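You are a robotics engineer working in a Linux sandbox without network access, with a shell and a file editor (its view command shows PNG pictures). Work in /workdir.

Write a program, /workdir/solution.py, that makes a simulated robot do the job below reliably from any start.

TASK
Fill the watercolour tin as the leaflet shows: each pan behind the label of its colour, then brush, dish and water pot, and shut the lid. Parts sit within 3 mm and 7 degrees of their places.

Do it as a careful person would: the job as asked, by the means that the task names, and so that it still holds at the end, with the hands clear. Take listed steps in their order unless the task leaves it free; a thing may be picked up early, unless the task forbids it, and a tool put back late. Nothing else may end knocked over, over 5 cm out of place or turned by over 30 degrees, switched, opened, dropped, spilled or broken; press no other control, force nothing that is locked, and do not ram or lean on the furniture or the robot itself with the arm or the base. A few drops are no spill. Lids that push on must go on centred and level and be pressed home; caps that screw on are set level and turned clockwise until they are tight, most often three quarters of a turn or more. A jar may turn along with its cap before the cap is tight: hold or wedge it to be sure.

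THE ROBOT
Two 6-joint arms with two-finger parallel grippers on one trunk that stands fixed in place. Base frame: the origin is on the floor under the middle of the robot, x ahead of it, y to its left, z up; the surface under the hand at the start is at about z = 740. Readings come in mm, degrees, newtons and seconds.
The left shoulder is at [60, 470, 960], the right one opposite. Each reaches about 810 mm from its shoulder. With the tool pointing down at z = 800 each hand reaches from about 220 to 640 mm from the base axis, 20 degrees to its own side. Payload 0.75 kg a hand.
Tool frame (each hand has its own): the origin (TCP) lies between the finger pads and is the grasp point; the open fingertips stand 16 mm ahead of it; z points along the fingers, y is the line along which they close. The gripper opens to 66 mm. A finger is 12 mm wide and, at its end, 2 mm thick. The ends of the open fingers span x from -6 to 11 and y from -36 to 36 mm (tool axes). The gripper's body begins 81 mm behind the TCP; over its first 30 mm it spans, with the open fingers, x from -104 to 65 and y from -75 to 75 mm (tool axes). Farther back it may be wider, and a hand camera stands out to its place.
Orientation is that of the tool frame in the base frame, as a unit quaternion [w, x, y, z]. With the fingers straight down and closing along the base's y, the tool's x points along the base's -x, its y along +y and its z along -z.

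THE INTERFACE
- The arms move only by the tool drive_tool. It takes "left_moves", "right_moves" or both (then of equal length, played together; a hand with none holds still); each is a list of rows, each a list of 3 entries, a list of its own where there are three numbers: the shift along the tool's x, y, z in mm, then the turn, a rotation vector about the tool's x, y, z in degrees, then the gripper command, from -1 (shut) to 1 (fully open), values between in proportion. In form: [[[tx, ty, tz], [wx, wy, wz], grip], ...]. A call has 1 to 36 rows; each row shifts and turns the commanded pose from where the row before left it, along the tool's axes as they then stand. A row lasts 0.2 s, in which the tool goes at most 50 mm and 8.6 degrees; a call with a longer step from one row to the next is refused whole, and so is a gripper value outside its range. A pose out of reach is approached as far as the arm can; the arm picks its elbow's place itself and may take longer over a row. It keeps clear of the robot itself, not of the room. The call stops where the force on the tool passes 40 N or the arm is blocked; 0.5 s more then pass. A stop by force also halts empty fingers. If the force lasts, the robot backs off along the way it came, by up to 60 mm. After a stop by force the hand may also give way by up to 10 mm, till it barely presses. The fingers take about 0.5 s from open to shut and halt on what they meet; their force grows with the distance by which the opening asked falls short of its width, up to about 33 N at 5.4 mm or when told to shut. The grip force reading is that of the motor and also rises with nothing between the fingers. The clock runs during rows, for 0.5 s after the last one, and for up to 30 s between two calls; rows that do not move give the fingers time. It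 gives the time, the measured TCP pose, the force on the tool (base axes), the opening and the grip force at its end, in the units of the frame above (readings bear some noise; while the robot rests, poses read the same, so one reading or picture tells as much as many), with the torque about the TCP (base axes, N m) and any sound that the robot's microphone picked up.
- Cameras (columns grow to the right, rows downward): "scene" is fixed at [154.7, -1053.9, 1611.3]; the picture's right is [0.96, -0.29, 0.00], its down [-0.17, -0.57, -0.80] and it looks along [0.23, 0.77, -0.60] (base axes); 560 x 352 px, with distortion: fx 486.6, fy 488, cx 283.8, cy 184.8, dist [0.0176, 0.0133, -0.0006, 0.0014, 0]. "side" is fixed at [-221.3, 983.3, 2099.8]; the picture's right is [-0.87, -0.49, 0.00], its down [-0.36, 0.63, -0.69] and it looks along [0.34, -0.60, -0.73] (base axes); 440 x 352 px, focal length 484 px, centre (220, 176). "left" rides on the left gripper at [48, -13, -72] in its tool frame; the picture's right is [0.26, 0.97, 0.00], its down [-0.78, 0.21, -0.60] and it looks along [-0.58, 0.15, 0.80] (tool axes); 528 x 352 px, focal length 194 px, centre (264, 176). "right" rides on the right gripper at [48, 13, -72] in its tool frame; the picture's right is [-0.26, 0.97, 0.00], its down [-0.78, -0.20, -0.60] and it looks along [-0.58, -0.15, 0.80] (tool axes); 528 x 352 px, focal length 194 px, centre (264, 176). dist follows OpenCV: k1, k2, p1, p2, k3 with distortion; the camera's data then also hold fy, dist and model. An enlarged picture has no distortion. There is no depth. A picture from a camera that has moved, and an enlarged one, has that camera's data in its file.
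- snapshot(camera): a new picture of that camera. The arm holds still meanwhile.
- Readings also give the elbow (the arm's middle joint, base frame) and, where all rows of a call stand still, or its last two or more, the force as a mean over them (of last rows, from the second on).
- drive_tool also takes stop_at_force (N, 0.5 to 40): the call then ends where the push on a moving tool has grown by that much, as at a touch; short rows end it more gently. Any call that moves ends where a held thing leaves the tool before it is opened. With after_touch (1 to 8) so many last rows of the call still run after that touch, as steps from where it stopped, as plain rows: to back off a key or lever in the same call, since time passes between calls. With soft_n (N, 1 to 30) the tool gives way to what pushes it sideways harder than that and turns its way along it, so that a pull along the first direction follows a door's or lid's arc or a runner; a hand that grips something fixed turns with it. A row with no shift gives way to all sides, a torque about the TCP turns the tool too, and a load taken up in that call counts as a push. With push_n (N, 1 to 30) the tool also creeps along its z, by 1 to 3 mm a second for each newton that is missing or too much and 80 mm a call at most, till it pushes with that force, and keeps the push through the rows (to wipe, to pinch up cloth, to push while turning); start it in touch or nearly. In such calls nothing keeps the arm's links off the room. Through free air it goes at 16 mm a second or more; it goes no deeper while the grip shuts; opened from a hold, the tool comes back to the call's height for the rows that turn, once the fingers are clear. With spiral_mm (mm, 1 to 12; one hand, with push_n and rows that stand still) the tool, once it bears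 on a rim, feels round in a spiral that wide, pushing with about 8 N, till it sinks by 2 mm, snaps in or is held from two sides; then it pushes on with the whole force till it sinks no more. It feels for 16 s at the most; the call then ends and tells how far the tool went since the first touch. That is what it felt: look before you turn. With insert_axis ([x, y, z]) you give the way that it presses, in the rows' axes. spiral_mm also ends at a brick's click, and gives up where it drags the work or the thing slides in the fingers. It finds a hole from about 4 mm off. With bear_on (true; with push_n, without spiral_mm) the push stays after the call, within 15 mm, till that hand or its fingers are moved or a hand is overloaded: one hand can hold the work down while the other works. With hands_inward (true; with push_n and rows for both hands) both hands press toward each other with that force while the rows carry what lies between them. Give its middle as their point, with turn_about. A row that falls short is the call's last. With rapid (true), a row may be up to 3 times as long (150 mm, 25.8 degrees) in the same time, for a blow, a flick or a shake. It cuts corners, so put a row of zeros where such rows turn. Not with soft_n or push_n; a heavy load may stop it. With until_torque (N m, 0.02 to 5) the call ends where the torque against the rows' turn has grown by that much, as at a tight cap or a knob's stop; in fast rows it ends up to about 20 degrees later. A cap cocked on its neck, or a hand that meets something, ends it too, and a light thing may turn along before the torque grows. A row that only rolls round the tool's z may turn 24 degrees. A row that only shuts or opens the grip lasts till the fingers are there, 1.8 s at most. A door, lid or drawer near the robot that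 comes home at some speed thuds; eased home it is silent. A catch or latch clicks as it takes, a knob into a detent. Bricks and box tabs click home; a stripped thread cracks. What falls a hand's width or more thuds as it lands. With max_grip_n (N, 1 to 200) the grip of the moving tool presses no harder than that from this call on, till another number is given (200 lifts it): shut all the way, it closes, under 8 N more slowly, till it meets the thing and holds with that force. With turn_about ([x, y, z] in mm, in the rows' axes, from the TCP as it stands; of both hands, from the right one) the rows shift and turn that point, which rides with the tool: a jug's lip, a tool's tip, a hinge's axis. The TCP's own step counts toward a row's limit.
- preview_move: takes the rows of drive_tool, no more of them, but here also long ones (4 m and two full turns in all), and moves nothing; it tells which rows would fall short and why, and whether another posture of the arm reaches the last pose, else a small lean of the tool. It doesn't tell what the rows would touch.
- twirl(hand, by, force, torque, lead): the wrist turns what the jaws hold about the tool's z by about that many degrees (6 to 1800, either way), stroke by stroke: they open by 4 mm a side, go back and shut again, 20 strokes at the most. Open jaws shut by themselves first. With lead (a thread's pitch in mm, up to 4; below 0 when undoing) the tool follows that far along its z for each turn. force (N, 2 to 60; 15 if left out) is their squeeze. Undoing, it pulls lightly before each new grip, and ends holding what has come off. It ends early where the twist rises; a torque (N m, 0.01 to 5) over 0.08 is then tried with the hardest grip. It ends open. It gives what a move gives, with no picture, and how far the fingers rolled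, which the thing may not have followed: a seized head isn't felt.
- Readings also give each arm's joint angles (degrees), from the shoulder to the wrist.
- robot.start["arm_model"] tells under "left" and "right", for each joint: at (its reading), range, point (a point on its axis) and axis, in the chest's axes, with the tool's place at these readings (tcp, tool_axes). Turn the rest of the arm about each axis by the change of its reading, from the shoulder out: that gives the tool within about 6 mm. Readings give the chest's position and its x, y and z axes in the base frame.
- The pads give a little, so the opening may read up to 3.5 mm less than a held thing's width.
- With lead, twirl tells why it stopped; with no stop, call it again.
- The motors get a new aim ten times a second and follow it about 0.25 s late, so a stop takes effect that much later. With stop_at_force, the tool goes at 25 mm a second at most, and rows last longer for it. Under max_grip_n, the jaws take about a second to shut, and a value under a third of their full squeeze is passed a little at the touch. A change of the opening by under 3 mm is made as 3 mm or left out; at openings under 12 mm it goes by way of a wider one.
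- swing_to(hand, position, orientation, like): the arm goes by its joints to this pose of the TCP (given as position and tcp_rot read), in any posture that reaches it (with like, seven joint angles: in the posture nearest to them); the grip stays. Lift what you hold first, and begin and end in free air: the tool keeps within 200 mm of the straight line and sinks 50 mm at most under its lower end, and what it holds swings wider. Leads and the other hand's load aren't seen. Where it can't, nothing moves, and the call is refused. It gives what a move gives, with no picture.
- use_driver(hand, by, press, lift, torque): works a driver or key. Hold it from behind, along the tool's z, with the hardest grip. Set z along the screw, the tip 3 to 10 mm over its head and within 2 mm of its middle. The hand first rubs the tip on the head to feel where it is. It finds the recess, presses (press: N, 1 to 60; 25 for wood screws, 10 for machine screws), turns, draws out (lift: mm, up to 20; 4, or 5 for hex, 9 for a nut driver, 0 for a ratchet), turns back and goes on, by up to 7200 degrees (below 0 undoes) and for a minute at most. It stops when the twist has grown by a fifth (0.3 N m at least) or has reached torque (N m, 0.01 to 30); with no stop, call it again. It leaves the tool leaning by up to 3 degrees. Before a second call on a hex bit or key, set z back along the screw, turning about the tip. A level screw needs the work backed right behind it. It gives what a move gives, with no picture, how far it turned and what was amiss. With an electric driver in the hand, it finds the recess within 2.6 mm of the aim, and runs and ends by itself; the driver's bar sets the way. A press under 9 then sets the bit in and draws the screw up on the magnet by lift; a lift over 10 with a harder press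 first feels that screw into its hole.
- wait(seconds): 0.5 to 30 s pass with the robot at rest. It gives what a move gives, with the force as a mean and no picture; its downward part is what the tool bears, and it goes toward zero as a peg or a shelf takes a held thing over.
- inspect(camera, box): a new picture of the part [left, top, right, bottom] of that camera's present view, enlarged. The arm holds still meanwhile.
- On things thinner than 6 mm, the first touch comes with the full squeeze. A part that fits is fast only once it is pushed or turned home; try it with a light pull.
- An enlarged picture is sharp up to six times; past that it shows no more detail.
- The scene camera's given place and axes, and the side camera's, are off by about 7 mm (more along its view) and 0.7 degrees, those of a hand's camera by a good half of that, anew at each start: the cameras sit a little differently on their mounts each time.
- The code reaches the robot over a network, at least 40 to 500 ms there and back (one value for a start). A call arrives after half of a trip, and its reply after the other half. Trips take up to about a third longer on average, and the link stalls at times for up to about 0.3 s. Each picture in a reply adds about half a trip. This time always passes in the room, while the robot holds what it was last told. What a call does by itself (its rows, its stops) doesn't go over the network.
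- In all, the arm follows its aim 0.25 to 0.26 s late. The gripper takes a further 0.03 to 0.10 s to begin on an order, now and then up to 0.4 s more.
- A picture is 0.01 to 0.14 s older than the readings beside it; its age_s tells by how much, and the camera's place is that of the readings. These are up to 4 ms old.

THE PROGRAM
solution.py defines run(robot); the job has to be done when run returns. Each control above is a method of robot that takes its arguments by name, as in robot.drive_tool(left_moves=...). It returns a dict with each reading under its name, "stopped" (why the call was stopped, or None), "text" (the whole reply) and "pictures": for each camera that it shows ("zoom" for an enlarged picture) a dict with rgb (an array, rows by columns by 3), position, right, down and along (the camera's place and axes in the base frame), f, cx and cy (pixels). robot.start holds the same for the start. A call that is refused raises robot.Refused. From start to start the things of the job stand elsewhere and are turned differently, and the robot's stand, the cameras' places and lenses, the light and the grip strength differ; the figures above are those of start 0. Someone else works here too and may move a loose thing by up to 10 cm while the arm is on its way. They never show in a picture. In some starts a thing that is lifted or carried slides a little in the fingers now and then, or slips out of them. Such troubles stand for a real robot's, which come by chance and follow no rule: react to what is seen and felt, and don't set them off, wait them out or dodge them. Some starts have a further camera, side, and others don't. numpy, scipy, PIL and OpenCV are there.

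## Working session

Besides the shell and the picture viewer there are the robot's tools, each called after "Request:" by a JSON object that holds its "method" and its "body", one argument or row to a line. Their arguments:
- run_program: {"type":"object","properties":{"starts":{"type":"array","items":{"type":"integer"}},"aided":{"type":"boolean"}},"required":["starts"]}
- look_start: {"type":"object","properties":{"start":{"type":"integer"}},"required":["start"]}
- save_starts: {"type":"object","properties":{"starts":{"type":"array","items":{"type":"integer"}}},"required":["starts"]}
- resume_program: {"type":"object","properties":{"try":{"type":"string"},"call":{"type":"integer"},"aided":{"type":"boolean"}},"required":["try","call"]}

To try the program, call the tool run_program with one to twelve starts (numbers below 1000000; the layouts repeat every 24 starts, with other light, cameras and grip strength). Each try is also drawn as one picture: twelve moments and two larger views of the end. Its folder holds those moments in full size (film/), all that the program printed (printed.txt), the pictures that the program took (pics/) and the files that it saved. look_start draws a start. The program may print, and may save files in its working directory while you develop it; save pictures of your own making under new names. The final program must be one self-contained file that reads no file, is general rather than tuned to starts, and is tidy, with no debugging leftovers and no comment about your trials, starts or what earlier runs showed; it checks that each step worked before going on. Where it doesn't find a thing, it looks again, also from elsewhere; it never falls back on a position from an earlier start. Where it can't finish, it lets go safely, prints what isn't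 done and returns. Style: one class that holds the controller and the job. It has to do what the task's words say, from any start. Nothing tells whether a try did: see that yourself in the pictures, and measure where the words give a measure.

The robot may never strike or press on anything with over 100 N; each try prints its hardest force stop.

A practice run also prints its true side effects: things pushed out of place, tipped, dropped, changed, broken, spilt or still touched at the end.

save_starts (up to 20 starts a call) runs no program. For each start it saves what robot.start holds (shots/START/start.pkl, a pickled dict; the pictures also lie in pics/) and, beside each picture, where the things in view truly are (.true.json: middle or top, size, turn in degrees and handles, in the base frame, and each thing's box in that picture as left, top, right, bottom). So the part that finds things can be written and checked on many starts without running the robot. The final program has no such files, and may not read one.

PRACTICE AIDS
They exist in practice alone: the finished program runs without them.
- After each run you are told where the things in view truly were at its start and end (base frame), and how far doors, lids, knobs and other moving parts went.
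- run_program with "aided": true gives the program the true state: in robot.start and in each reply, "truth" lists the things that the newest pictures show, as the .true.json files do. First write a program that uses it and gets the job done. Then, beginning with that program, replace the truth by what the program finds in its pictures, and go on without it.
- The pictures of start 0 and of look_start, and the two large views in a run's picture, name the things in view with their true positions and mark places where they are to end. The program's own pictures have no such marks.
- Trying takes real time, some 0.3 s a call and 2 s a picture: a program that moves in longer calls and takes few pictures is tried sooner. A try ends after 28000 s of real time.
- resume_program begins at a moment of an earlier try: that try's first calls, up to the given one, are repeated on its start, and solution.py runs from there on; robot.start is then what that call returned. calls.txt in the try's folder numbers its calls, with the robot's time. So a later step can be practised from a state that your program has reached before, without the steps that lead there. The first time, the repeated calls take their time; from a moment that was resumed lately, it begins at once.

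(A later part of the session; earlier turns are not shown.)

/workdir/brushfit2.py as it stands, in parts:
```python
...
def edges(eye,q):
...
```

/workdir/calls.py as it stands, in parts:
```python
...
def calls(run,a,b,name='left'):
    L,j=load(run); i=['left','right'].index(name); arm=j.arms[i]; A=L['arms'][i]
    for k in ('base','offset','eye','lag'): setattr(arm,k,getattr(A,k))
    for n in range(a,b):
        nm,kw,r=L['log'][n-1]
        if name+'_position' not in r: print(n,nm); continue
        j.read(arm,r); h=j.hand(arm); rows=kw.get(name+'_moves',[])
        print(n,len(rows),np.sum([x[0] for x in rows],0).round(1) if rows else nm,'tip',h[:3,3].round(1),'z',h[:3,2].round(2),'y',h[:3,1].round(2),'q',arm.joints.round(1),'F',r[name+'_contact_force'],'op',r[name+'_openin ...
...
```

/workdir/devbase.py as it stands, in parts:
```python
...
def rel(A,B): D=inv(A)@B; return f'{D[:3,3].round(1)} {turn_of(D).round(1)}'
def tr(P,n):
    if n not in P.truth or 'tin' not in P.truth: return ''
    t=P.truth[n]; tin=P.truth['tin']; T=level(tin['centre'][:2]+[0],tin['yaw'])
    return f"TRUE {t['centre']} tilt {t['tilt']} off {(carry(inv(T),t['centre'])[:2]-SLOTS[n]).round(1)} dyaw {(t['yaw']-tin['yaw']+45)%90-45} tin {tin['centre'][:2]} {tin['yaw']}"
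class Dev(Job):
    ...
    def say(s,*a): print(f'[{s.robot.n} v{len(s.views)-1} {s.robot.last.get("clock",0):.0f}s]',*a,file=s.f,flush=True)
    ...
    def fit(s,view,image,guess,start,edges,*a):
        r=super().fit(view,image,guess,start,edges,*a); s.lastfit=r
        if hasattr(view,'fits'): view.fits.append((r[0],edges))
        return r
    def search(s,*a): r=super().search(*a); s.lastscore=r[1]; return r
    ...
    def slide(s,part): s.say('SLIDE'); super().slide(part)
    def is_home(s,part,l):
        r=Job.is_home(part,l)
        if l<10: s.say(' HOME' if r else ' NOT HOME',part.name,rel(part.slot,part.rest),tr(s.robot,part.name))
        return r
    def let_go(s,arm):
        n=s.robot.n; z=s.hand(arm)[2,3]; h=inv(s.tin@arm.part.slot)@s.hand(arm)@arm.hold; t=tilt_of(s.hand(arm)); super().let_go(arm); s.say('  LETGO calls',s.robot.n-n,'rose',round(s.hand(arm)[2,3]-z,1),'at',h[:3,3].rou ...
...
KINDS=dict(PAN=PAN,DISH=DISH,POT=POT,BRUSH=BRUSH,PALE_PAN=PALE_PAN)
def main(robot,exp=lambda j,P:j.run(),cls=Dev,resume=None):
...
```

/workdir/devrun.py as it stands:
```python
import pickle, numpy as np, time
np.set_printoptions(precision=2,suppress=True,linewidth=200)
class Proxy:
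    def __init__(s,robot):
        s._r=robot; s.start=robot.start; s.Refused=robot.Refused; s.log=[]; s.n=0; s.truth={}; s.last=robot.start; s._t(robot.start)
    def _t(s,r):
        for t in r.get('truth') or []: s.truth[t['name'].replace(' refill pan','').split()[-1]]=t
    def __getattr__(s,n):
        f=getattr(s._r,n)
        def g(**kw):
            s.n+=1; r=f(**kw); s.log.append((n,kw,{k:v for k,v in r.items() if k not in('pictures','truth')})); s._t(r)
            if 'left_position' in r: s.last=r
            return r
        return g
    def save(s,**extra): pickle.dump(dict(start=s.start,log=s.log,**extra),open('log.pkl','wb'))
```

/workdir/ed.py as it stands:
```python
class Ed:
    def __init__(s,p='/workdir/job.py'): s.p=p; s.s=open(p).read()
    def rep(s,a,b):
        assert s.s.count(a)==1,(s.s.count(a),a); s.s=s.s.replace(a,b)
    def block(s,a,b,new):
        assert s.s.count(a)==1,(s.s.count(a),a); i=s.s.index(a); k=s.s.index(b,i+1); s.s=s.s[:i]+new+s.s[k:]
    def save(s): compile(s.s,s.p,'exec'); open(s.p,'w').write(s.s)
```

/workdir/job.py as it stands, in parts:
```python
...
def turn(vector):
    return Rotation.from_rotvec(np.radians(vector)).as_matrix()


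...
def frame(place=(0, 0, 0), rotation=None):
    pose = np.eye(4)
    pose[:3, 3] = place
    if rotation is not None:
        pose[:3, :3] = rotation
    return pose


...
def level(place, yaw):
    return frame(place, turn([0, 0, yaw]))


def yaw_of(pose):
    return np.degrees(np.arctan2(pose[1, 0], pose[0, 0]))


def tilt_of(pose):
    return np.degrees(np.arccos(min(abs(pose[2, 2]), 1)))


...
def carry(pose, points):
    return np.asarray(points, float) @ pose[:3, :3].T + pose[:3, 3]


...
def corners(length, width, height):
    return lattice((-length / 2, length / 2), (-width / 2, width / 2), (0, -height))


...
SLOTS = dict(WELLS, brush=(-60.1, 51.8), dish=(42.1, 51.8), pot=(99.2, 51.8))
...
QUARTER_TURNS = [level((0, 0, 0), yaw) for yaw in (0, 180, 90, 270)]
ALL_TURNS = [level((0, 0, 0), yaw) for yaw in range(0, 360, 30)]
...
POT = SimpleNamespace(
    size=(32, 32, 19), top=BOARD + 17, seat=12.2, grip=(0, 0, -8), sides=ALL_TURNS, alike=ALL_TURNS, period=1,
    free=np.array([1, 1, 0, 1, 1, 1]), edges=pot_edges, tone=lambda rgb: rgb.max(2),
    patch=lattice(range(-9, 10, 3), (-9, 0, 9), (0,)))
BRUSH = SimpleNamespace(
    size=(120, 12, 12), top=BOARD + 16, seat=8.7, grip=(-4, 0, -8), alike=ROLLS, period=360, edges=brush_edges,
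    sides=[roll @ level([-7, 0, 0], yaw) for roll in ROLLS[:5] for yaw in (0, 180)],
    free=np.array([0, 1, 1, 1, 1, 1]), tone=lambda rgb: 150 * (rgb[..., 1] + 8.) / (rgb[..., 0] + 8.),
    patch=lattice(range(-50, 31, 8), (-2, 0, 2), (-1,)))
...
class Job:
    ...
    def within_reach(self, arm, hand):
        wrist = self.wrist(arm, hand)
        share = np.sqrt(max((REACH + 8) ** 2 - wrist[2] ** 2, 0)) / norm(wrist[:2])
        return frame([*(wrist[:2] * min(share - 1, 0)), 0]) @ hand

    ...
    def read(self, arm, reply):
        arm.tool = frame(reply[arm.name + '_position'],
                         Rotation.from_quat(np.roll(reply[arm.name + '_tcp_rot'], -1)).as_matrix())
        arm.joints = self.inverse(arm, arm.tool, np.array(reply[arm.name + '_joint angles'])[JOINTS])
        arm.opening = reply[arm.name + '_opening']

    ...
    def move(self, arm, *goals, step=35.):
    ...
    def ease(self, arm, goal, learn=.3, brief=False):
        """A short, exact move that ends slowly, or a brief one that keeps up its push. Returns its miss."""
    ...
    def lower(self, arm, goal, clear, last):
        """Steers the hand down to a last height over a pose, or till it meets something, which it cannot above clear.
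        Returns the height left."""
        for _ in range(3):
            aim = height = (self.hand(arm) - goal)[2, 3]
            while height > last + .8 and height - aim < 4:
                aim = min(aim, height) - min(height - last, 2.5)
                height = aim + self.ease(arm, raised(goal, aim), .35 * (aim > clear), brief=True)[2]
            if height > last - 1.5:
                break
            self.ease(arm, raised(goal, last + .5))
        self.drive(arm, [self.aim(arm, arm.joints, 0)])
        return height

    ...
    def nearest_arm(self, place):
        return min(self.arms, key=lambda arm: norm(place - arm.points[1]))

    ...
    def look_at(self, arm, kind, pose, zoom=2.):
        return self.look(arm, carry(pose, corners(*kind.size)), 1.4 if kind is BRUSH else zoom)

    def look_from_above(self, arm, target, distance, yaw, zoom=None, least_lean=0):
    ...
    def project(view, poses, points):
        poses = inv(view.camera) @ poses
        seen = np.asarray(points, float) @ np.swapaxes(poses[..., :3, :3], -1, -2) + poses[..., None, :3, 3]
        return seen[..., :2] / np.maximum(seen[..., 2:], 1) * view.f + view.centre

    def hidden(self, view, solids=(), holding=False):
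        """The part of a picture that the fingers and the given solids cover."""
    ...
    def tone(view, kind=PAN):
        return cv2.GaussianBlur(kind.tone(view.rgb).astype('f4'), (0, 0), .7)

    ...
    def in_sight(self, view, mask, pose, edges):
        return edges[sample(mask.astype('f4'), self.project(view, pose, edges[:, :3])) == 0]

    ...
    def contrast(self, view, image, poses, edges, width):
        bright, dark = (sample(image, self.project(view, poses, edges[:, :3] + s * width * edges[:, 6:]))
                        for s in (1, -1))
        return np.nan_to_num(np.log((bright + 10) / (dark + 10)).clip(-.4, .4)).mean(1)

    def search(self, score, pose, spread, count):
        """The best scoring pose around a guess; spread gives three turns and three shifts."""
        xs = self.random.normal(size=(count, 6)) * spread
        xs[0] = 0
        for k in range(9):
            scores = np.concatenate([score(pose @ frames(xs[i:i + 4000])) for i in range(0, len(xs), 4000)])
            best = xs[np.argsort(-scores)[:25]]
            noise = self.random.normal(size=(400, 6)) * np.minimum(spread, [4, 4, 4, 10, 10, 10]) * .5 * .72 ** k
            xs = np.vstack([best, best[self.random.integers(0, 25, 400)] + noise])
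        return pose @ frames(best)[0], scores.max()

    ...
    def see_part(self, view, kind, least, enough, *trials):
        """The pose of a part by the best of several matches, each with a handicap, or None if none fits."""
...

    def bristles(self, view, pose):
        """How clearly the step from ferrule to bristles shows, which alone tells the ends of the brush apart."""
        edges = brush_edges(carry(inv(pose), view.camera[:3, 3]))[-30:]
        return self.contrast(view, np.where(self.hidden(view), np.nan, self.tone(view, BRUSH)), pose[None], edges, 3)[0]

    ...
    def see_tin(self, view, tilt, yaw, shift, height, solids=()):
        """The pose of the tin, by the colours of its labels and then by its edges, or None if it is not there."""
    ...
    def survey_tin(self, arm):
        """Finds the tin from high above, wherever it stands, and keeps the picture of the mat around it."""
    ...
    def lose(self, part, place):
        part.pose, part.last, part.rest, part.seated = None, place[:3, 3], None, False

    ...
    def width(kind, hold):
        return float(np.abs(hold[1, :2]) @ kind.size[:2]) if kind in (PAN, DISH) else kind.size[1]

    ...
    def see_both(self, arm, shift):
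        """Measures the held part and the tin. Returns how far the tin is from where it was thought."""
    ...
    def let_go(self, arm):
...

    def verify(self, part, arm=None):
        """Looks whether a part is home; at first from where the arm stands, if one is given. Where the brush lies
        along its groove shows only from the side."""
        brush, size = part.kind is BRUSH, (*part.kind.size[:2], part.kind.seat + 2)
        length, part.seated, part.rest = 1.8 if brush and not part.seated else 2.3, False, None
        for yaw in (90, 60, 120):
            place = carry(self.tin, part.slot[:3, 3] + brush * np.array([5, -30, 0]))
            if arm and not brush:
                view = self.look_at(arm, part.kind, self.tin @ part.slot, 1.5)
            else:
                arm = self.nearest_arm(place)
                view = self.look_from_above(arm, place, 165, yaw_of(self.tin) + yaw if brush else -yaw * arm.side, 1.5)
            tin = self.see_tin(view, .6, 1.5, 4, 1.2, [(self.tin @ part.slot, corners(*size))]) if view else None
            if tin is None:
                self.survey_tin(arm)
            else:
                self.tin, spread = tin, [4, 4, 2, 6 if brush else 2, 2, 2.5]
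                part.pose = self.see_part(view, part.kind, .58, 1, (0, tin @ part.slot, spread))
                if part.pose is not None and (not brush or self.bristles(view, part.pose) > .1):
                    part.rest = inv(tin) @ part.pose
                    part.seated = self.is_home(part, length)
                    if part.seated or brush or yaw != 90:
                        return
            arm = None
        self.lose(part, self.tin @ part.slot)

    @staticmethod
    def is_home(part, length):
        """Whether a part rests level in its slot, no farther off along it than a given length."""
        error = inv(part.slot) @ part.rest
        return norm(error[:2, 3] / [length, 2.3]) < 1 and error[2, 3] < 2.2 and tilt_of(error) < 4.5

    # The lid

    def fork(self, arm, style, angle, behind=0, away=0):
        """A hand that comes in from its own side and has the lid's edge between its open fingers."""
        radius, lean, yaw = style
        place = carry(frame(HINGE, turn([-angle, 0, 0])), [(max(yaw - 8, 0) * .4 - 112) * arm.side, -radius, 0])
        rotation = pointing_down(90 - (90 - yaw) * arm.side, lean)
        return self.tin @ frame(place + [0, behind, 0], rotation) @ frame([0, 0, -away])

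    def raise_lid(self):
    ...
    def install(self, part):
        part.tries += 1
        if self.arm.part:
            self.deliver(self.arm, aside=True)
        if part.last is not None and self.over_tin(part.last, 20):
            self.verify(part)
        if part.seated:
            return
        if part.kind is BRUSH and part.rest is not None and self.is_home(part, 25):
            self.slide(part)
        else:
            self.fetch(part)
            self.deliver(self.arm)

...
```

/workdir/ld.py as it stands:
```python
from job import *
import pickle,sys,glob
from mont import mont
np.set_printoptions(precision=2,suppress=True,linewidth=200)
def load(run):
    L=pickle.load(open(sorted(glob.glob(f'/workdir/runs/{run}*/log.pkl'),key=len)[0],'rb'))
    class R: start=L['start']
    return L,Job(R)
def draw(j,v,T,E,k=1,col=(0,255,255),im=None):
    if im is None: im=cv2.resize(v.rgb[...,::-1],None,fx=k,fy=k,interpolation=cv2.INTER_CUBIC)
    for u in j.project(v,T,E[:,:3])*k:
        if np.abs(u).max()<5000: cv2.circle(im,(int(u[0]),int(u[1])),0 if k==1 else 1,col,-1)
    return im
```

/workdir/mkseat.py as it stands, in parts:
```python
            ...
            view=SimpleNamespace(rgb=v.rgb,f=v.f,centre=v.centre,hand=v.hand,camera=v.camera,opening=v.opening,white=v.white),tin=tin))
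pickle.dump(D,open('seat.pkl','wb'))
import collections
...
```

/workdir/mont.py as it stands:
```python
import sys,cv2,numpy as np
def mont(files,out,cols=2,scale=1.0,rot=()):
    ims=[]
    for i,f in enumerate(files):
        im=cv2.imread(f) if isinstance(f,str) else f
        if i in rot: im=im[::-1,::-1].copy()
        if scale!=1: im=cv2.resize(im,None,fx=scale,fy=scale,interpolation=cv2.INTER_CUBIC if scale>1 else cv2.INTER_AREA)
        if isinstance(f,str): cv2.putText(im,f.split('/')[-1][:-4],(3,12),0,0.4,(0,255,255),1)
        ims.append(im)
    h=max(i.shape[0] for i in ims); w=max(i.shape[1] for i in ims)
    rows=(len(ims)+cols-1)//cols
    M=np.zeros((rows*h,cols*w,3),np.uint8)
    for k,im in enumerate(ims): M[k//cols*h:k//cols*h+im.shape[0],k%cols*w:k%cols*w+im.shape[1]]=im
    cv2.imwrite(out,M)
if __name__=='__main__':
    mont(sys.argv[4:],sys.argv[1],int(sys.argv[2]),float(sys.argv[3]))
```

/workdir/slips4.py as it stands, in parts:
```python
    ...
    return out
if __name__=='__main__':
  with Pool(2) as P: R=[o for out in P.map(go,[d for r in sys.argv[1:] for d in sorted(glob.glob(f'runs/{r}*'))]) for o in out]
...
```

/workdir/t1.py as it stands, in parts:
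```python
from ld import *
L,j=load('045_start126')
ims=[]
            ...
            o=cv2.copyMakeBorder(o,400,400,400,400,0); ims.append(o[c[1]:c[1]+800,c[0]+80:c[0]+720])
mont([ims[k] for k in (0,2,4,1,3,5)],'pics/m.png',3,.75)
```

```bash
cd /workdir && cat > seat1.py <<'E'
from ld import *
import devbase,time
from multiprocessing import Pool
D=pickle.load(open('seat.pkl','rb'))
L,j=load('045_start126'); del L
def props(kind):
    depth=kind.size[2]-kind.seat; out=[]
    for yaw in (range(0,360,90) if kind is not POT else range(0,360,45)):
        span=kind.size[(yaw//90)%2]; a=np.degrees(np.arcsin(depth/span))
        R=level([0,0,0],yaw)
        out.append(R@frame([1.5,0,depth/2],turn([0,-a,0]))@inv(R))
    return out+[frame([0,0,depth])]
def best(v,kind,g,spread,im,n=600):
    E=kind.edges(carry(inv(g),v.camera[:3,3])); sp=np.array(spread)
    def sc(P):
        Dl=inv(g)@P; x=np.c_[np.degrees(Dl[:,2,1]),np.degrees(Dl[:,0,2]),np.degrees(Dl[:,1,0]),Dl[:,:3,3]]
        return j.contrast(v,im,P,E,.6)-.004*((x/sp)**2).sum(1)
    return j.search(sc,g,sp,n)
def one(k):
    d=D[k]; v=d['view']; kind=devbase.KINDS[d['kind']]
    im=np.where(j.hidden(v),np.nan,j.tone(v,kind))
    vis=len(j.in_sight(v,j.hidden(v),d['slot'],kind.edges(carry(inv(d['slot']),v.camera[:3,3]))))/len(kind.edges(np.array([0,0,99.])))
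    p0,c0=best(v,kind,d['slot'],[.4,.4,.7,.7,.7,.5],im)
    alt=[best(v,kind,d['slot']@p,[.7,.7,1.5,1,1,.5],im) for p in props(kind)]
    return vis,c0,[a[1] for a in alt],inv(d['slot'])@p0
if __name__=='__main__':
    t=time.time()
    with Pool(2) as P: R=P.map(one,range(len(D)))
    pickle.dump(R,open('seat1.pkl','wb')); print(time.time()-t)
    for kind in ('PAN','WHITE','DISH','POT'):
        for bad in (0,1):
            S=[(r[1]-max(r[2]),r[1],r[0]) for d,r in zip(D,R) if (d['z']>1.5)==bad and (d['kind'] if d['name']!='white' else 'WHITE')==kind and r[0]>.7]
            S=np.array(S); print(kind,bad,len(S),'margin',np.percentile(S[:,0],[0,1,5,25,50,75,95,99,100]).round(3),'c0',np.percentile(S[:,1],[0,5,50,95,100]).round(2))
E
python3 seat1.py
```

```text
99.44051384925842
PAN 0 540 margin [0.   0.   0.01 0.03 0.05 0.07 0.1  0.11 0.16] c0 [0.22 0.3  0.36 0.4  0.4 ]
PAN 1 99 margin [-0.19 -0.18 -0.16 -0.13 -0.1  -0.07 -0.04 -0.03 -0.03] c0 [0.14 0.17 0.25 0.32 0.36]
WHITE 0 54 margin [-0.   -0.    0.01  0.02  0.04  0.05  0.07  0.08  0.09] c0 [0.13 0.14 0.22 0.3  0.32]
WHITE 1 25 margin [-0.17 -0.17 -0.16 -0.12 -0.1  -0.07 -0.06 -0.04 -0.04] c0 [0.06 0.06 0.11 0.17 0.19]
DISH 0 49 margin [0.01 0.01 0.02 0.03 0.05 0.07 0.13 0.15 0.15] c0 [0.16 0.17 0.22 0.3  0.31]
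DISH 1 15 margin [-0.16 -0.16 -0.15 -0.1  -0.07 -0.04 -0.03 -0.03 -0.03] c0 [0.01 0.02 0.19 0.24 0.25]
POT 0 51 margin [-0.04 -0.03 -0.02  0.01  0.02  0.04  0.05  0.07  0.07] c0 [0.22 0.23 0.34 0.39 0.4 ]
POT 1 6 margin [-0.12 -0.12 -0.12 -0.09 -0.02  0.01  0.02  0.03  0.03] c0 [0.13 0.13 0.17 0.22 0.23]
```

```bash
cd /workdir && cat > seat2.py <<'E'
from ld import *
D=pickle.load(open('seat.pkl','rb')); R=pickle.load(open('seat1.pkl','rb'))
L,j=load('045_start126'); ims=[]
for k,(d,r) in enumerate(zip(D,R)):
    m=r[1]-max(r[2]); e=inv(d['slot'])@d['old'][0]
    if d['kind']=='POT' and (d['z']>1.5 or m<0) or d['z']<1.5 and m<.003 and r[0]>.3 or d['z']>1.5 and m>-.035:
        print(k,d['run'],d['i'],d['name'],'z',d['z'],'tilt',d['tilt'],d['off'].round(1),f'vis {r[0]:.2f} c0 {r[1]:.3f} m {m:.3f} alt',np.argmax(r[2]),'p0',r[3][:3,3].round(1),'old',e[:3,3].round(1),round(d['old'][1],2))
        if d['kind']=='POT':
            v=d['view']; K=2; o=draw(j,v,d['slot'],POT.edges(carry(inv(d['slot']),v.camera[:3,3]))[::2],K,(0,0,255)); c=(j.project(v,d['slot'],[[0,0,0]])[0]*K).astype(int)
            o=cv2.copyMakeBorder(o,150,150,150,150,0)[c[1]:c[1]+300,c[0]:c[0]+300].copy(); cv2.putText(o,f"{k} z{d['z']} m{m:.3f}",(4,16),0,.6,(0,255,255),2); ims.append(o)
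mont(ims,'pics/m.png',5)
print(np.histogram([r[0] for r in R],10,(0,1))[0])
E
python3 seat2.py
```

```text
47 044_start108 165 red z 0.0 tilt 0 [0.6 1.1] vis 1.00 c0 0.311 m 0.001 alt 2 p0 [ 0.6  0.5 -0.1] old [ 0.   0.4 -0.4] 0.8
72 044_start109 177 green z 0.0 tilt 0 [-0.1 -0.4] vis 1.00 c0 0.226 m 0.002 alt 2 p0 [-0.1 -0.   0.2] old [-0.7 -0.5  0.5] 0.55
132 044_start111 147 orange z 0.0 tilt 0 [ 0.9 -0.1] vis 0.47 c0 0.185 m 0.001 alt 1 p0 [0.4 0.3 0. ] old [3.9 0.1 1.3] 0.97
160 044_start112 175 teal z 0.0 tilt 0 [-0.3  0.9] vis 0.34 c0 0.131 m 0.003 alt 0 p0 [0.  0.1 0. ] old [ 3.6 -0.4  1.4] 0.9
270 044_start120 175 red z 0.0 tilt 0 [0.7 0.3] vis 0.50 c0 0.172 m 0.001 alt 0 p0 [ 0.7  0.2 -0.1] old [ 0.5 -0.1 -0.3] 1.0
297 044_start121 150 red z 0.0 tilt 0 [0.9 1.6] vis 1.00 c0 0.394 m 0.001 alt 0 p0 [0.5 0.6 0.1] old [ 0.5  0.5 -0.2] 0.98
317 044_start122 157 white z 0.0 tilt 0 [-0.6  0.7] vis 1.00 c0 0.134 m 0.001 alt 2 p0 [-0.1  0.7  0.1] old [-2.4  0.3  1. ] 0.5
318 044_start122 158 white z 0.0 tilt 0 [-0.6  0.7] vis 1.00 c0 0.167 m -0.003 alt 2 p0 [-0.1  0.8  0.2] old [-0.1  0.7  0.8] 0.8
327 044_start122 167 orange z 0.0 tilt 0 [0.6 1.2] vis 0.38 c0 0.131 m -0.005 alt 0 p0 [0.1 0.5 0. ] old [ 3.8  0.2 -0.1] 0.0
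373 045_start124 157 pot z 0.0 tilt 0 [-0.3  1.8] vis 0.72 c0 0.217 m -0.005 alt 4 p0 [-0.4  1.1  0.2] old [-0.6  1.   0.7] 0.88
400 045_start125 165 pot z 0.0 tilt 0 [-0.3 -0.2] vis 0.60 c0 0.222 m -0.006 alt 4 p0 [-0.7  0.7  0.2] old [-0.6  0.5 -0. ] 1.0
457 045_start127 163 pot z 0.0 tilt 0 [-0.5  2. ] vis 0.73 c0 0.233 m -0.010 alt 4 p0 [-0.2  0.4 -0.1] old [-0.4  0.6  0.3] 0.88
599 045_start137 161 red z 0.0 tilt 0 [-0.5  0.4] vis 1.00 c0 0.391 m 0.003 alt 0 p0 [0.5 0.7 0. ] old [ 0.6  0.5 -0.2] 0.85
620 045_start138 155 pot z 0.0 tilt 0 [-1.1 -0.1] vis 0.77 c0 0.215 m -0.020 alt 4 p0 [-0.4  0.6  0.2] old [-0.7  0.7  0.3] 0.89
671 046_start126 69 brown z 3.0 tilt 14 [ 0.6 -1. ] vis 1.00 c0 0.301 m -0.028 alt 3 p0 [-0.  -0.1 -0. ] old [-0.1 -0.1 -0.8] 0.91
697 046_start130 27 blue z 3.0 tilt 15 [-0.4  1.9] vis 1.00 c0 0.300 m -0.031 alt 1 p0 [0.3 0.7 0.5] old [0.1 0.7 0.2] 0.92
741 046_start131 84 orange z 0.0 tilt 0 [0.9 0.5] vis 1.00 c0 0.387 m 0.000 alt 0 p0 [ 0.6  0.6 -0.1] old [ 0.5  0.5 -0.1] 1.0
758 046_start131 159 pot z 0.0 tilt 0 [-1.1  0.6] vis 1.00 c0 0.338 m -0.035 alt 2 p0 [-0.5  1.   0.1] old [-0.4  0.9 -0.2] 0.91
759 046_start131 160 pot z 0.0 tilt 0 [-1.1  0.6] vis 1.00 c0 0.343 m -0.025 alt 2 p0 [-0.5  0.5 -0. ] old [-0.5  0.8 -0.2] 0.92
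770 046_start132 56 brown z 3.0 tilt 8 [-2.2  0.5] vis 1.00 c0 0.291 m -0.029 alt 2 p0 [-0.6  0.6  0.2] old [-0.5  0.4  0.3] 0.93
776 046_start132 76 orange z 3.0 tilt 8 [-0.9  0.8] vis 1.00 c0 0.328 m -0.035 alt 2 p0 [-0.7  0.7  0.6] old [-0.7  0.4  0.5] 0.84
803 046_start133 59 green z 0.0 tilt 0 [-0.5  0.5] vis 1.00 c0 0.366 m 0.001 alt 0 p0 [-0.1 -0.6  0.2] old [-0.2 -0.3 -0.1] 0.84
828 046_start133 185 pot z 6.0 tilt 0 [ -6.1 -10.1] vis 1.00 c0 0.179 m -0.003 alt 6 p0 [-0.3 -1.1 -0.1] old [-0.3 -1.  -0.4] 0.73
829 046_start133 186 pot z 6.0 tilt 0 [ -6.1 -10.1] vis 1.00 c0 0.225 m 0.009 alt 7 p0 [ 1.  -0.3 -0.4] old [ 0.7 -0.1 -0.4] 0.5
830 046_start133 187 pot z 6.0 tilt 0 [ -6.1 -10.1] vis 1.00 c0 0.223 m 0.026 alt 1 p0 [ 0.8  0.6 -0.3] old [ 0.6  0.9 -0.5] 0.55
833 046_start134 27 blue z 3.0 tilt 14 [ 0.4 -0.9] vis 1.00 c0 0.317 m -0.026 alt 3 p0 [ 0.2 -0.3  0.4] old [-0.  -0.3  0.4] 0.92
895 046_start144 159 dish z 8.0 tilt 5 [-24.2   0.2] vis 1.00 c0 0.016 m -0.025 alt 4 p0 [-0.2  0.   0. ] old [-0.3  1.9  2. ] 0.0
898 046_start144 175 pot z 4.0 tilt 14 [-0.   4.3] vis 0.92 c0 0.126 m -0.042 alt 2 p0 [-0.3 -0.9 -0.1] old [-0.2  2.8  1.6] 0.83
899 046_start144 176 pot z 4.0 tilt 14 [-0.   4.3] vis 1.00 c0 0.160 m -0.102 alt 2 p0 [-0.8  2.2  0.8] old [-0.4  1.8  2. ] 0.7
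900 046_start144 177 pot z 4.0 tilt 14 [-0.   4.3] vis 1.00 c0 0.163 m -0.121 alt 2 p0 [ 1.7 -1.  -0.2] old [-0.5  2.6  1.7] 0.86
936 046_start145 152 pot z 0.0 tilt 0 [-0.3  0.4] vis 1.00 c0 0.328 m -0.011 alt 2 p0 [-0.1  0.3  0.4] old [-0.4  0.5  0.4] 0.89
[ 48   6   4   6   6  18  10   8  17 814]
```

View /workdir/pics/m.png

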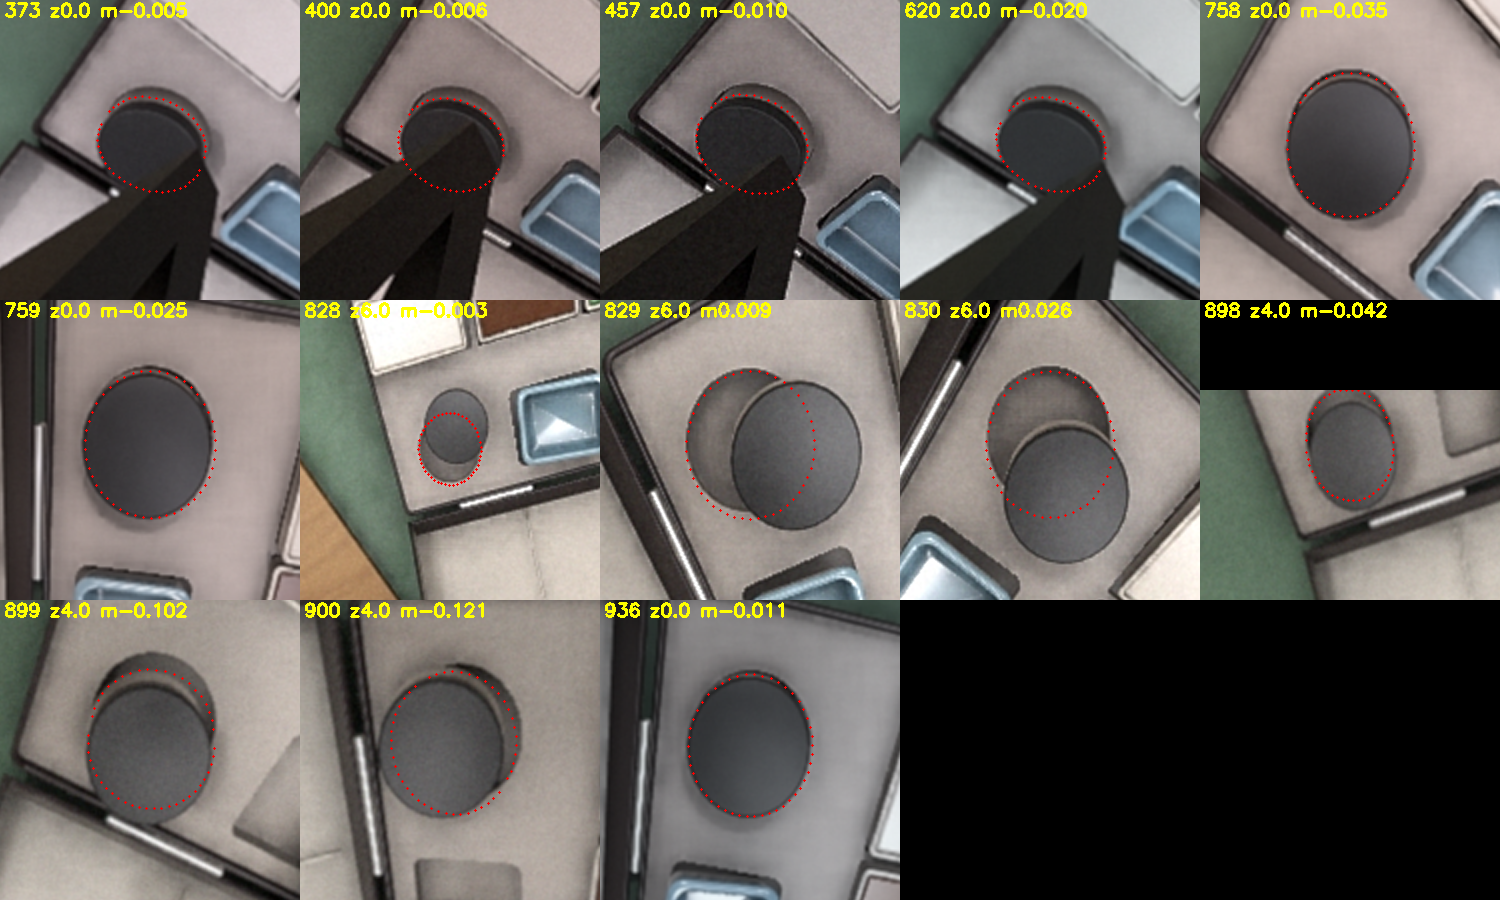

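```bash
cd /workdir && python3 - <<'E'
from ed import Ed
e=Ed()
e.rep('''    def search(self, score, pose, spread, count):
        """The best scoring pose around a guess; spread gives three turns and three shifts."""''','''    def search(self, score, pose, spread, count, pull=0.):
        """The best scoring pose around a guess, with a pull toward it; spread gives three turns and three shifts."""''')
e.rep('''for i in range(0, len(xs), 4000)])
''','''for i in range(0, len(xs), 4000)])
            scores = scores - pull * ((xs / np.maximum(spread, .01)) ** 2).sum(1)
''')
e.rep('''    def bristles(self, view, pose):''','''    def see_seat(self, view, part):
        """The pose of a part at its slot, or None, and how much better it shows as home than as caught on the rim."""
        kind, slot, mask = part.kind, self.tin @ part.slot, self.hidden(view)
        image, depth, fits = self.tone(view, kind), kind.size[2] - kind.seat, []
        masked, edges = np.where(mask, np.nan, image), kind.edges(carry(inv(slot), view.camera[:3, 3]))
        rests = [(np.eye(4), [.4, .4, .7, .7, .7, .5], 600), (frame([0, 0, depth]), [.5, .5, 4, 5, 5, .5], 6000)]
        for side in ALL_TURNS if kind is POT else QUARTER_TURNS:
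            slope = np.degrees(depth / self.width(kind, level((0, 0, 0), 90) @ side))
            rests.append((side @ frame([1.5, 0, depth / 2], turn([0, -slope, 0])) @ inv(side),
                          [.7, .7, 1.5, 1, 1, .5], 600))
        for rest, spread, count in rests:
            fits.append(self.search(lambda poses: self.contrast(view, masked, poses, edges, .6), slot @ rest,
                                    np.array(spread), count, .004))
        home, caught = fits[0], max(fits[1:], key=lambda fit: fit[1])
        margin = home[1] - caught[1] + .04 * (kind is POT)
        pose = (home if margin > -.01 else caught)[0]
        _, hits, share = self.fit(view, image, pose, pose, self.in_sight(view, mask, pose, edges), (2,), np.full(6, .2))
        self.share = share
        return pose if hits >= 40 and share > .58 else None, margin

    def bristles(self, view, pose):''')
e.save()
E
cat > seat3.py <<'E'
from ld import *
import devbase,time
from multiprocessing import Pool
D=pickle.load(open('seat.pkl','rb'))
L,j=load('045_start126'); del L
P={p.name:p for p in j.parts}; order=[p.name for p in j.parts]
def one(k):
    d=D[k]; v=d['view']; j.tin=d['tin']
    p,m=j.see_seat(v,P[d['name']]); r=[p,m,j.share,[]]
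    if d['run'].startswith('046') or k%3==0:
        first=[x for x in D if x['run']==d['run'] and x['name']=='pot']
        if not first or d['i']<first[0]['i']:
            for n in order[order.index(d['name'])+1:]:
                if n!='brush' and norm(np.array(SLOTS[n])-SLOTS[d['name']])<75:
                    p,m=j.see_seat(v,P[n]); r[3].append((n,p is not None,m,j.share))
    return r
if __name__=='__main__':
    t=time.time()
    with Pool(2) as Q: R=Q.map(one,range(len(D)),4)
    pickle.dump(R,open('seat3.pkl','wb')); print(time.time()-t)
    for kind in ('PAN','WHITE','DISH','POT'):
        for bad in (0,1):
            A=[(d,r) for d,r in zip(D,R) if (d['z']>1.5)==bad and (d['kind'] if d['name']!='white' else 'WHITE')==kind]
            S=np.array([r[1:3] for d,r in A if r[0] is not None])
            print(kind,bad,len(A),'seen',len(S),'margin',np.percentile(S[:,0],[0,1,5,25,50,75,95,99,100]).round(3),'share',np.percentile(S[:,1],[0,5,50]).round(2),'unseen',sorted(round(r[2],2) for d,r in A if r[0] is None and r[2]>0)[-30:])
    E=[(d['run'],d['i'],*x) for d,r in zip(D,R) for x in r[3]]; print('empty',len(E),'share',np.percentile([x[-1] for x in E],[50,90,99,100]).round(2),[x for x in E if x[3]][:20])
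E
python3 seat3.py
```

```text
238.62308645248413
PAN 0 625 seen 578 margin [-0.11 -0.08  0.    0.03  0.04  0.07  0.09  0.11  0.13] share [0.67 0.84 0.99] unseen [0.29, 0.33, 0.38, 0.4, 0.41, 0.44, 0.44, 0.47, 0.47, 0.5, 0.55, 0.56, 0.64, 0.67, 0.7, 0.71, 0.92, 0.97]
PAN 1 99 seen 99 margin [-0.19 -0.18 -0.17 -0.13 -0.1  -0.07 -0.04 -0.03 -0.03] share [0.8  0.87 0.97] unseen []
WHITE 0 54 seen 54 margin [-0.   -0.    0.    0.02  0.03  0.05  0.07  0.08  0.09] share [0.6  0.66 0.97] unseen []
WHITE 1 25 seen 25 margin [-0.17 -0.17 -0.16 -0.12 -0.1  -0.07 -0.06 -0.04 -0.04] share [0.77 0.78 0.98] unseen []
DISH 0 54 seen 53 margin [-0.04 -0.03 -0.02 -0.    0.04  0.06  0.09  0.11  0.12] share [0.78 0.79 1.  ] unseen [1.0]
DISH 1 15 seen 12 margin [-0.16 -0.16 -0.15 -0.1  -0.07 -0.06 -0.04 -0.04 -0.04] share [0.9  0.92 1.  ] unseen [0.27, 0.3, 0.33]
POT 0 59 seen 59 margin [0.01 0.02 0.03 0.05 0.06 0.07 0.09 0.1  0.1 ] share [0.76 0.82 0.97] unseen []
POT 1 6 seen 5 margin [-0.11 -0.11 -0.11 -0.1  -0.07 -0.05 -0.04 -0.03 -0.03] share [0.77 0.8  0.95] unseen [0.43]
empty 821 share [0.47 0.65 0.89 0.96] [('044_start107', 25, 'teal', True, np.float64(-0.09556703473934361), 0.625), ('044_start107', 25, 'orange', True, np.float64(-0.12392566116717373), 0.8194444444444444), ('044_start107', 55, 'white', True, np.float64(-0.1102855593619341), 0.627906976744186), ('044_start108', 25, 'teal', True, np.float64(-0.08857871793808302), 0.6363636363636364), ('044_start108', 55, 'white', True, np.float64(-0.12750677846546804), 0.703125), ('044_start109', 45, 'yellow', True, np.float64(-0.09547409477523836), 0.6052631578947368), ('044_start109', 123, 'purple', True, np.float64(-0.07465296554682091), 0.6764705882352942), ('044_start109', 123, 'white', True, np.float64(-0.09580320028863953),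 0.6630434782608695), ('044_start110', 35, 'red', True, np.float64(-0.105501181558862), 0.8309859154929577), ('044_start110', 101, 'purple', True, np.float64(-0.07147911531622539), 0.6185567010309279), ('044_start111', 33, 'red', True, np.float64(-0.1106454500306386), 0.8260869565217391), ('044_start111', 57, 'orange', True, np.float64(-0.10616477255383808), 0.5859375), ('044_start112', 99, 'purple', True, np.float64(-0.08713182856403605), 0.6309523809523809), ('044_start112', 99, 'white', True, np.float64(-0.11834353784580753), 0.6138613861386139), ('044_start113', 41, 'pink', True, np.float64(-0.11134398416473676), 0.6785714285714286), ('044_start114', 49, 'pink', True, np.float64(-0.10915944810568523), 0.9166666666666666), ('044_start114', 73, 'red', True, np.float64(-0.07875912087701688), 0.5859375), ('044_start120', 33, 'green', True, np.float64(-0.09647368038937112), 0.65), ('044_start120', 101, 'purple', True, np.float64(-0.1133535697333733), 0.6125), ('044_start120', 101, 'white', True, np.float64(-0.12141338460233525), 0.6060606060606061)]
```

```bash
cd /workdir && python3 - <<'E'
from ed import Ed
e=Ed()
e.block('''    def see_seat(self, view, part):''','''    def bristles(self, view, pose):''','''    def see_seat(self, view, part):
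        """The pose of a part at its slot, or None, and how much better it shows as home than as caught on the rim."""
        kind, slot, mask = part.kind, self.tin @ part.slot, self.hidden(view)
        image, depth, play = self.tone(view, kind), kind.size[2] - kind.seat, 4 if kind is POT else 1.2
        masked, edges = np.where(mask, np.nan, image), kind.edges(carry(inv(slot), view.camera[:3, 3]))
        rests = [(np.eye(4), [.4, .4, .7, .7, .7, .5]), (frame([0, 0, depth]), [.5, .5, 2, play, play, .5])]
        for side in ALL_TURNS if kind is POT else QUARTER_TURNS:
            slope = turn([0, -np.degrees(depth / self.width(kind, side @ QUARTER_TURNS[2])), 0])
            rests.append((side @ frame([1.5, 0, depth / 2], slope) @ inv(side), [.7, .7, 1.5, 1, 1, .5]))
        home, *others = (self.search(lambda poses: self.contrast(view, masked, poses, edges, .6), slot @ rest,
                                     np.array(spread), 1000, .004) for rest, spread in rests)
        caught = max(others, key=lambda fit: fit[1])
        margin = home[1] - caught[1] + .04 * (kind is POT)
        pose, least = (home[0], .58) if margin > -.015 else (caught[0], .72)
        _, hits, share = self.fit(view, image, pose, pose, self.in_sight(view, mask, pose, edges), (2,), np.full(6, .2))
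        self.share = share
        return pose if hits >= 40 and share > least else None, margin

''')
e.save()
E
grep -n "def bristles" job.py; cat >> seat3.py <<'E'
    print('empty seen',sum(x[3] for x in E),'as home',[x for x in E if x[3] and x[4]>-.015])
    for k,(d,r) in enumerate(zip(D,R)):
        if r[0] is not None and (d['z']<1.5 and r[1]<-.006 or d['z']>1.5 and r[1]>-.03): print(k,d['run'],d['i'],d['name'],d['z'],round(r[1],3),round(r[2],2))
E
sed -i 's/,\[x for x in E if x\[3\]\]\[:20\])/)/' seat3.py; python3 seat3.py
```

```text
631:    def bristles(self, view, pose):
203.21297931671143
PAN 0 625 seen 565 margin [-0.01  0.    0.01  0.03  0.05  0.07  0.1   0.11  0.13] share [0.67 0.84 0.99] unseen [0.5, 0.63, 0.72, 0.72, 0.73, 0.79, 0.79, 0.86, 0.97, 1.0, 1.0, 1.0, 1.0, 1.0, 1.0]
PAN 1 99 seen 99 margin [-0.19 -0.18 -0.16 -0.13 -0.1  -0.07 -0.04 -0.03 -0.03] share [0.79 0.87 0.97] unseen []
WHITE 0 54 seen 54 margin [-0.   -0.    0.01  0.02  0.04  0.05  0.07  0.08  0.09] share [0.61 0.67 0.97] unseen []
WHITE 1 25 seen 25 margin [-0.17 -0.17 -0.16 -0.12 -0.1  -0.07 -0.06 -0.04 -0.04] share [0.77 0.78 0.98] unseen []
DISH 0 54 seen 53 margin [0.   0.01 0.01 0.03 0.05 0.07 0.12 0.14 0.14] share [1. 1. 1.] unseen [1.0]
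DISH 1 15 seen 12 margin [-0.16 -0.16 -0.15 -0.1  -0.07 -0.06 -0.04 -0.04 -0.04] share [0.91 0.92 1.  ] unseen [0.26, 0.28, 0.31]
POT 0 59 seen 59 margin [0.01 0.02 0.03 0.05 0.06 0.07 0.09 0.1  0.1 ] share [0.75 0.82 0.97] unseen []
POT 1 6 seen 5 margin [-0.1  -0.1  -0.1  -0.09 -0.07 -0.05 -0.03 -0.02 -0.02] share [0.77 0.8  0.95] unseen [0.43]
empty 821 share [0.36 0.52 0.77 0.94]
empty seen 6 as home [('046_start126', 139, 'pot', True, np.float64(-0.009543603510919103), 0.589041095890411), ('046_start132', 97, 'purple', True, np.float64(-0.002724998651950236), 0.625)]
671 046_start126 69 brown 3.0 -0.029 0.98
770 046_start132 56 brown 3.0 -0.029 0.99
828 046_start133 185 pot 6.0 -0.019 0.95
833 046_start134 27 blue 3.0 -0.026 0.97
```

```bash
cd /workdir && python3 - <<'E'
from ed import Ed
e=Ed()
e.rep("        self.share = share\n","")
e.rep("if height > last - 1.5:","if height > last - 1:")
e.block('''    def verify(self, part, arm=None):''','''    # The lid
''','''    def see_slot(self, part, arm):
        """Yields pictures of a slot in which the tin was measured; the first from where an arm stands, if one is
        given. Where the brush lies along its groove shows only from the side."""
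        brush, outline = part.kind is BRUSH, corners(*part.kind.size[:2], part.kind.seat + 2)
        for yaw in (90, 60, 120):
            place = carry(self.tin, part.slot[:3, 3] + brush * np.array([5, -30, 0]))
            if arm and not brush:
                view = self.look_at(arm, part.kind, self.tin @ part.slot, 1.5)
            else:
                arm = self.nearest_arm(place)
                view = self.look_from_above(arm, place, 165, yaw_of(self.tin) + yaw if brush else -yaw * arm.side, 1.5)
            tin = self.see_tin(view, .6, 1.5, 4, 1.2, [(self.tin @ part.slot, outline)]) if view else None
            if tin is None:
                self.survey_tin(arm)
            else:
                self.tin = tin
                yield view
            arm = None

    def verify(self, part, arm=None):
        """Looks whether a part is home, and once more from elsewhere if that is in doubt."""
        length, margins, part.seated, part.rest = 2.3 if part.seated else 1.8, [], False, None
        for view in self.see_slot(part, arm):
            if part.kind is BRUSH:
                part.pose = self.see_part(view, BRUSH, .58, 1, (0, self.tin @ part.slot, [4, 4, 2, 6, 2, 2.5]))
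                if part.pose is not None and self.bristles(view, part.pose) > .1:
                    part.rest = inv(self.tin) @ part.pose
                    part.seated = self.in_groove(part, length)
                    return
            else:
                part.pose, margin = self.see_seat(view, part)
                if part.pose is not None:
                    margins.append(margin)
                    part.rest, part.seated = inv(self.tin) @ part.pose, sum(margins) > (-.025 if margins[1:] else .01)
                    if part.seated or margins[1:]:
                        return
        self.lose(part, self.tin @ part.slot)

    @staticmethod
    def in_groove(brush, length):
        """Whether the brush rests level in its groove, no farther off along it than a given length."""
        error = inv(brush.slot) @ brush.rest
        return norm(error[:2, 3] / [length, 2.3]) < 1 and error[2, 3] < 2.2 and tilt_of(error) < 4.5

''')
e.rep("self.is_home(part, 25)","self.in_groove(part, 25)")
e.save()
import re
s=open('devbase.py').read()
a=s.index("    def is_home(s,part,l):"); b=s.index("    def let_go(s,arm):")
s=s[:a]+'''    def see_seat(s,view,part):
        r=super().see_seat(view,part); view.calls.append(('seat',part.name,s.tin,r)); s.say('  seat',part.name,s.lastfit[1],round(s.lastfit[2],2),f'margin {r[1]:.3f}',r[0] is not None and rel(s.tin@part.slot,r[0])); return r
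    def verify(s,part,arm=None):
        super().verify(part,arm); s.say(' HOME' if part.seated else ' NOT HOME',part.name,part.rest is not None and rel(part.slot,part.rest),tr(s.robot,part.name))
'''+s[b:]
open('devbase.py','w').write(s)
E
awk 'length>120' job.py; grep -n is_home job.py; cat > dev/exp_prop2.py <<'E'
import sys; sys.path.insert(0,'/workdir')
from devbase import *
class Prop(Dev):
    """practice only: leaves some parts badly seated at their first insertion"""
    def __init__(s,robot):
        super().__init__(robot); s.rng=np.random.default_rng(int(abs(robot.start['left_position'][0])*10+np.sum(robot.start['pictures']['scene']['rgb'][0]))); s.once=set()
    def insert(s,arm,alike):
        part=arm.part; again=part.name in s.once; s.once.add(part.name)
        if again or part.kind is BRUSH or s.rng.random()<(.3 if part.name in('white','dish','pot') else .65): return super().insert(arm,alike)
        depth=part.kind.size[2]-part.kind.seat
        k=s.rng.integers(0,3); sh=np.zeros(2); sh[int(k==2)]=s.rng.choice([-1,1])*s.rng.uniform(2.6,4)*(1.2 if part.kind is POT else 1); yaw=s.rng.normal()*1.5
        goal=lambda h:s.tin@frame([*sh,h])@part.slot@level([0,0,0],yaw)@alike@inv(arm.hold)
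        s.move(arm,s.within_reach(arm,goal(depth+22))); s.ease(arm,goal(depth+11))
        if s.see_both(arm,3)>20: return False
        s.lower(arm,goal(0),depth+1,depth+.3); s.say('PROP',sh.round(1),round(yaw,1)); return True
def run(robot): main(robot,cls=Prop)
E
cp dev/exp_prop2.py solution.py; cp job.py dev/job_v9.py
```

```text
(no output)
```

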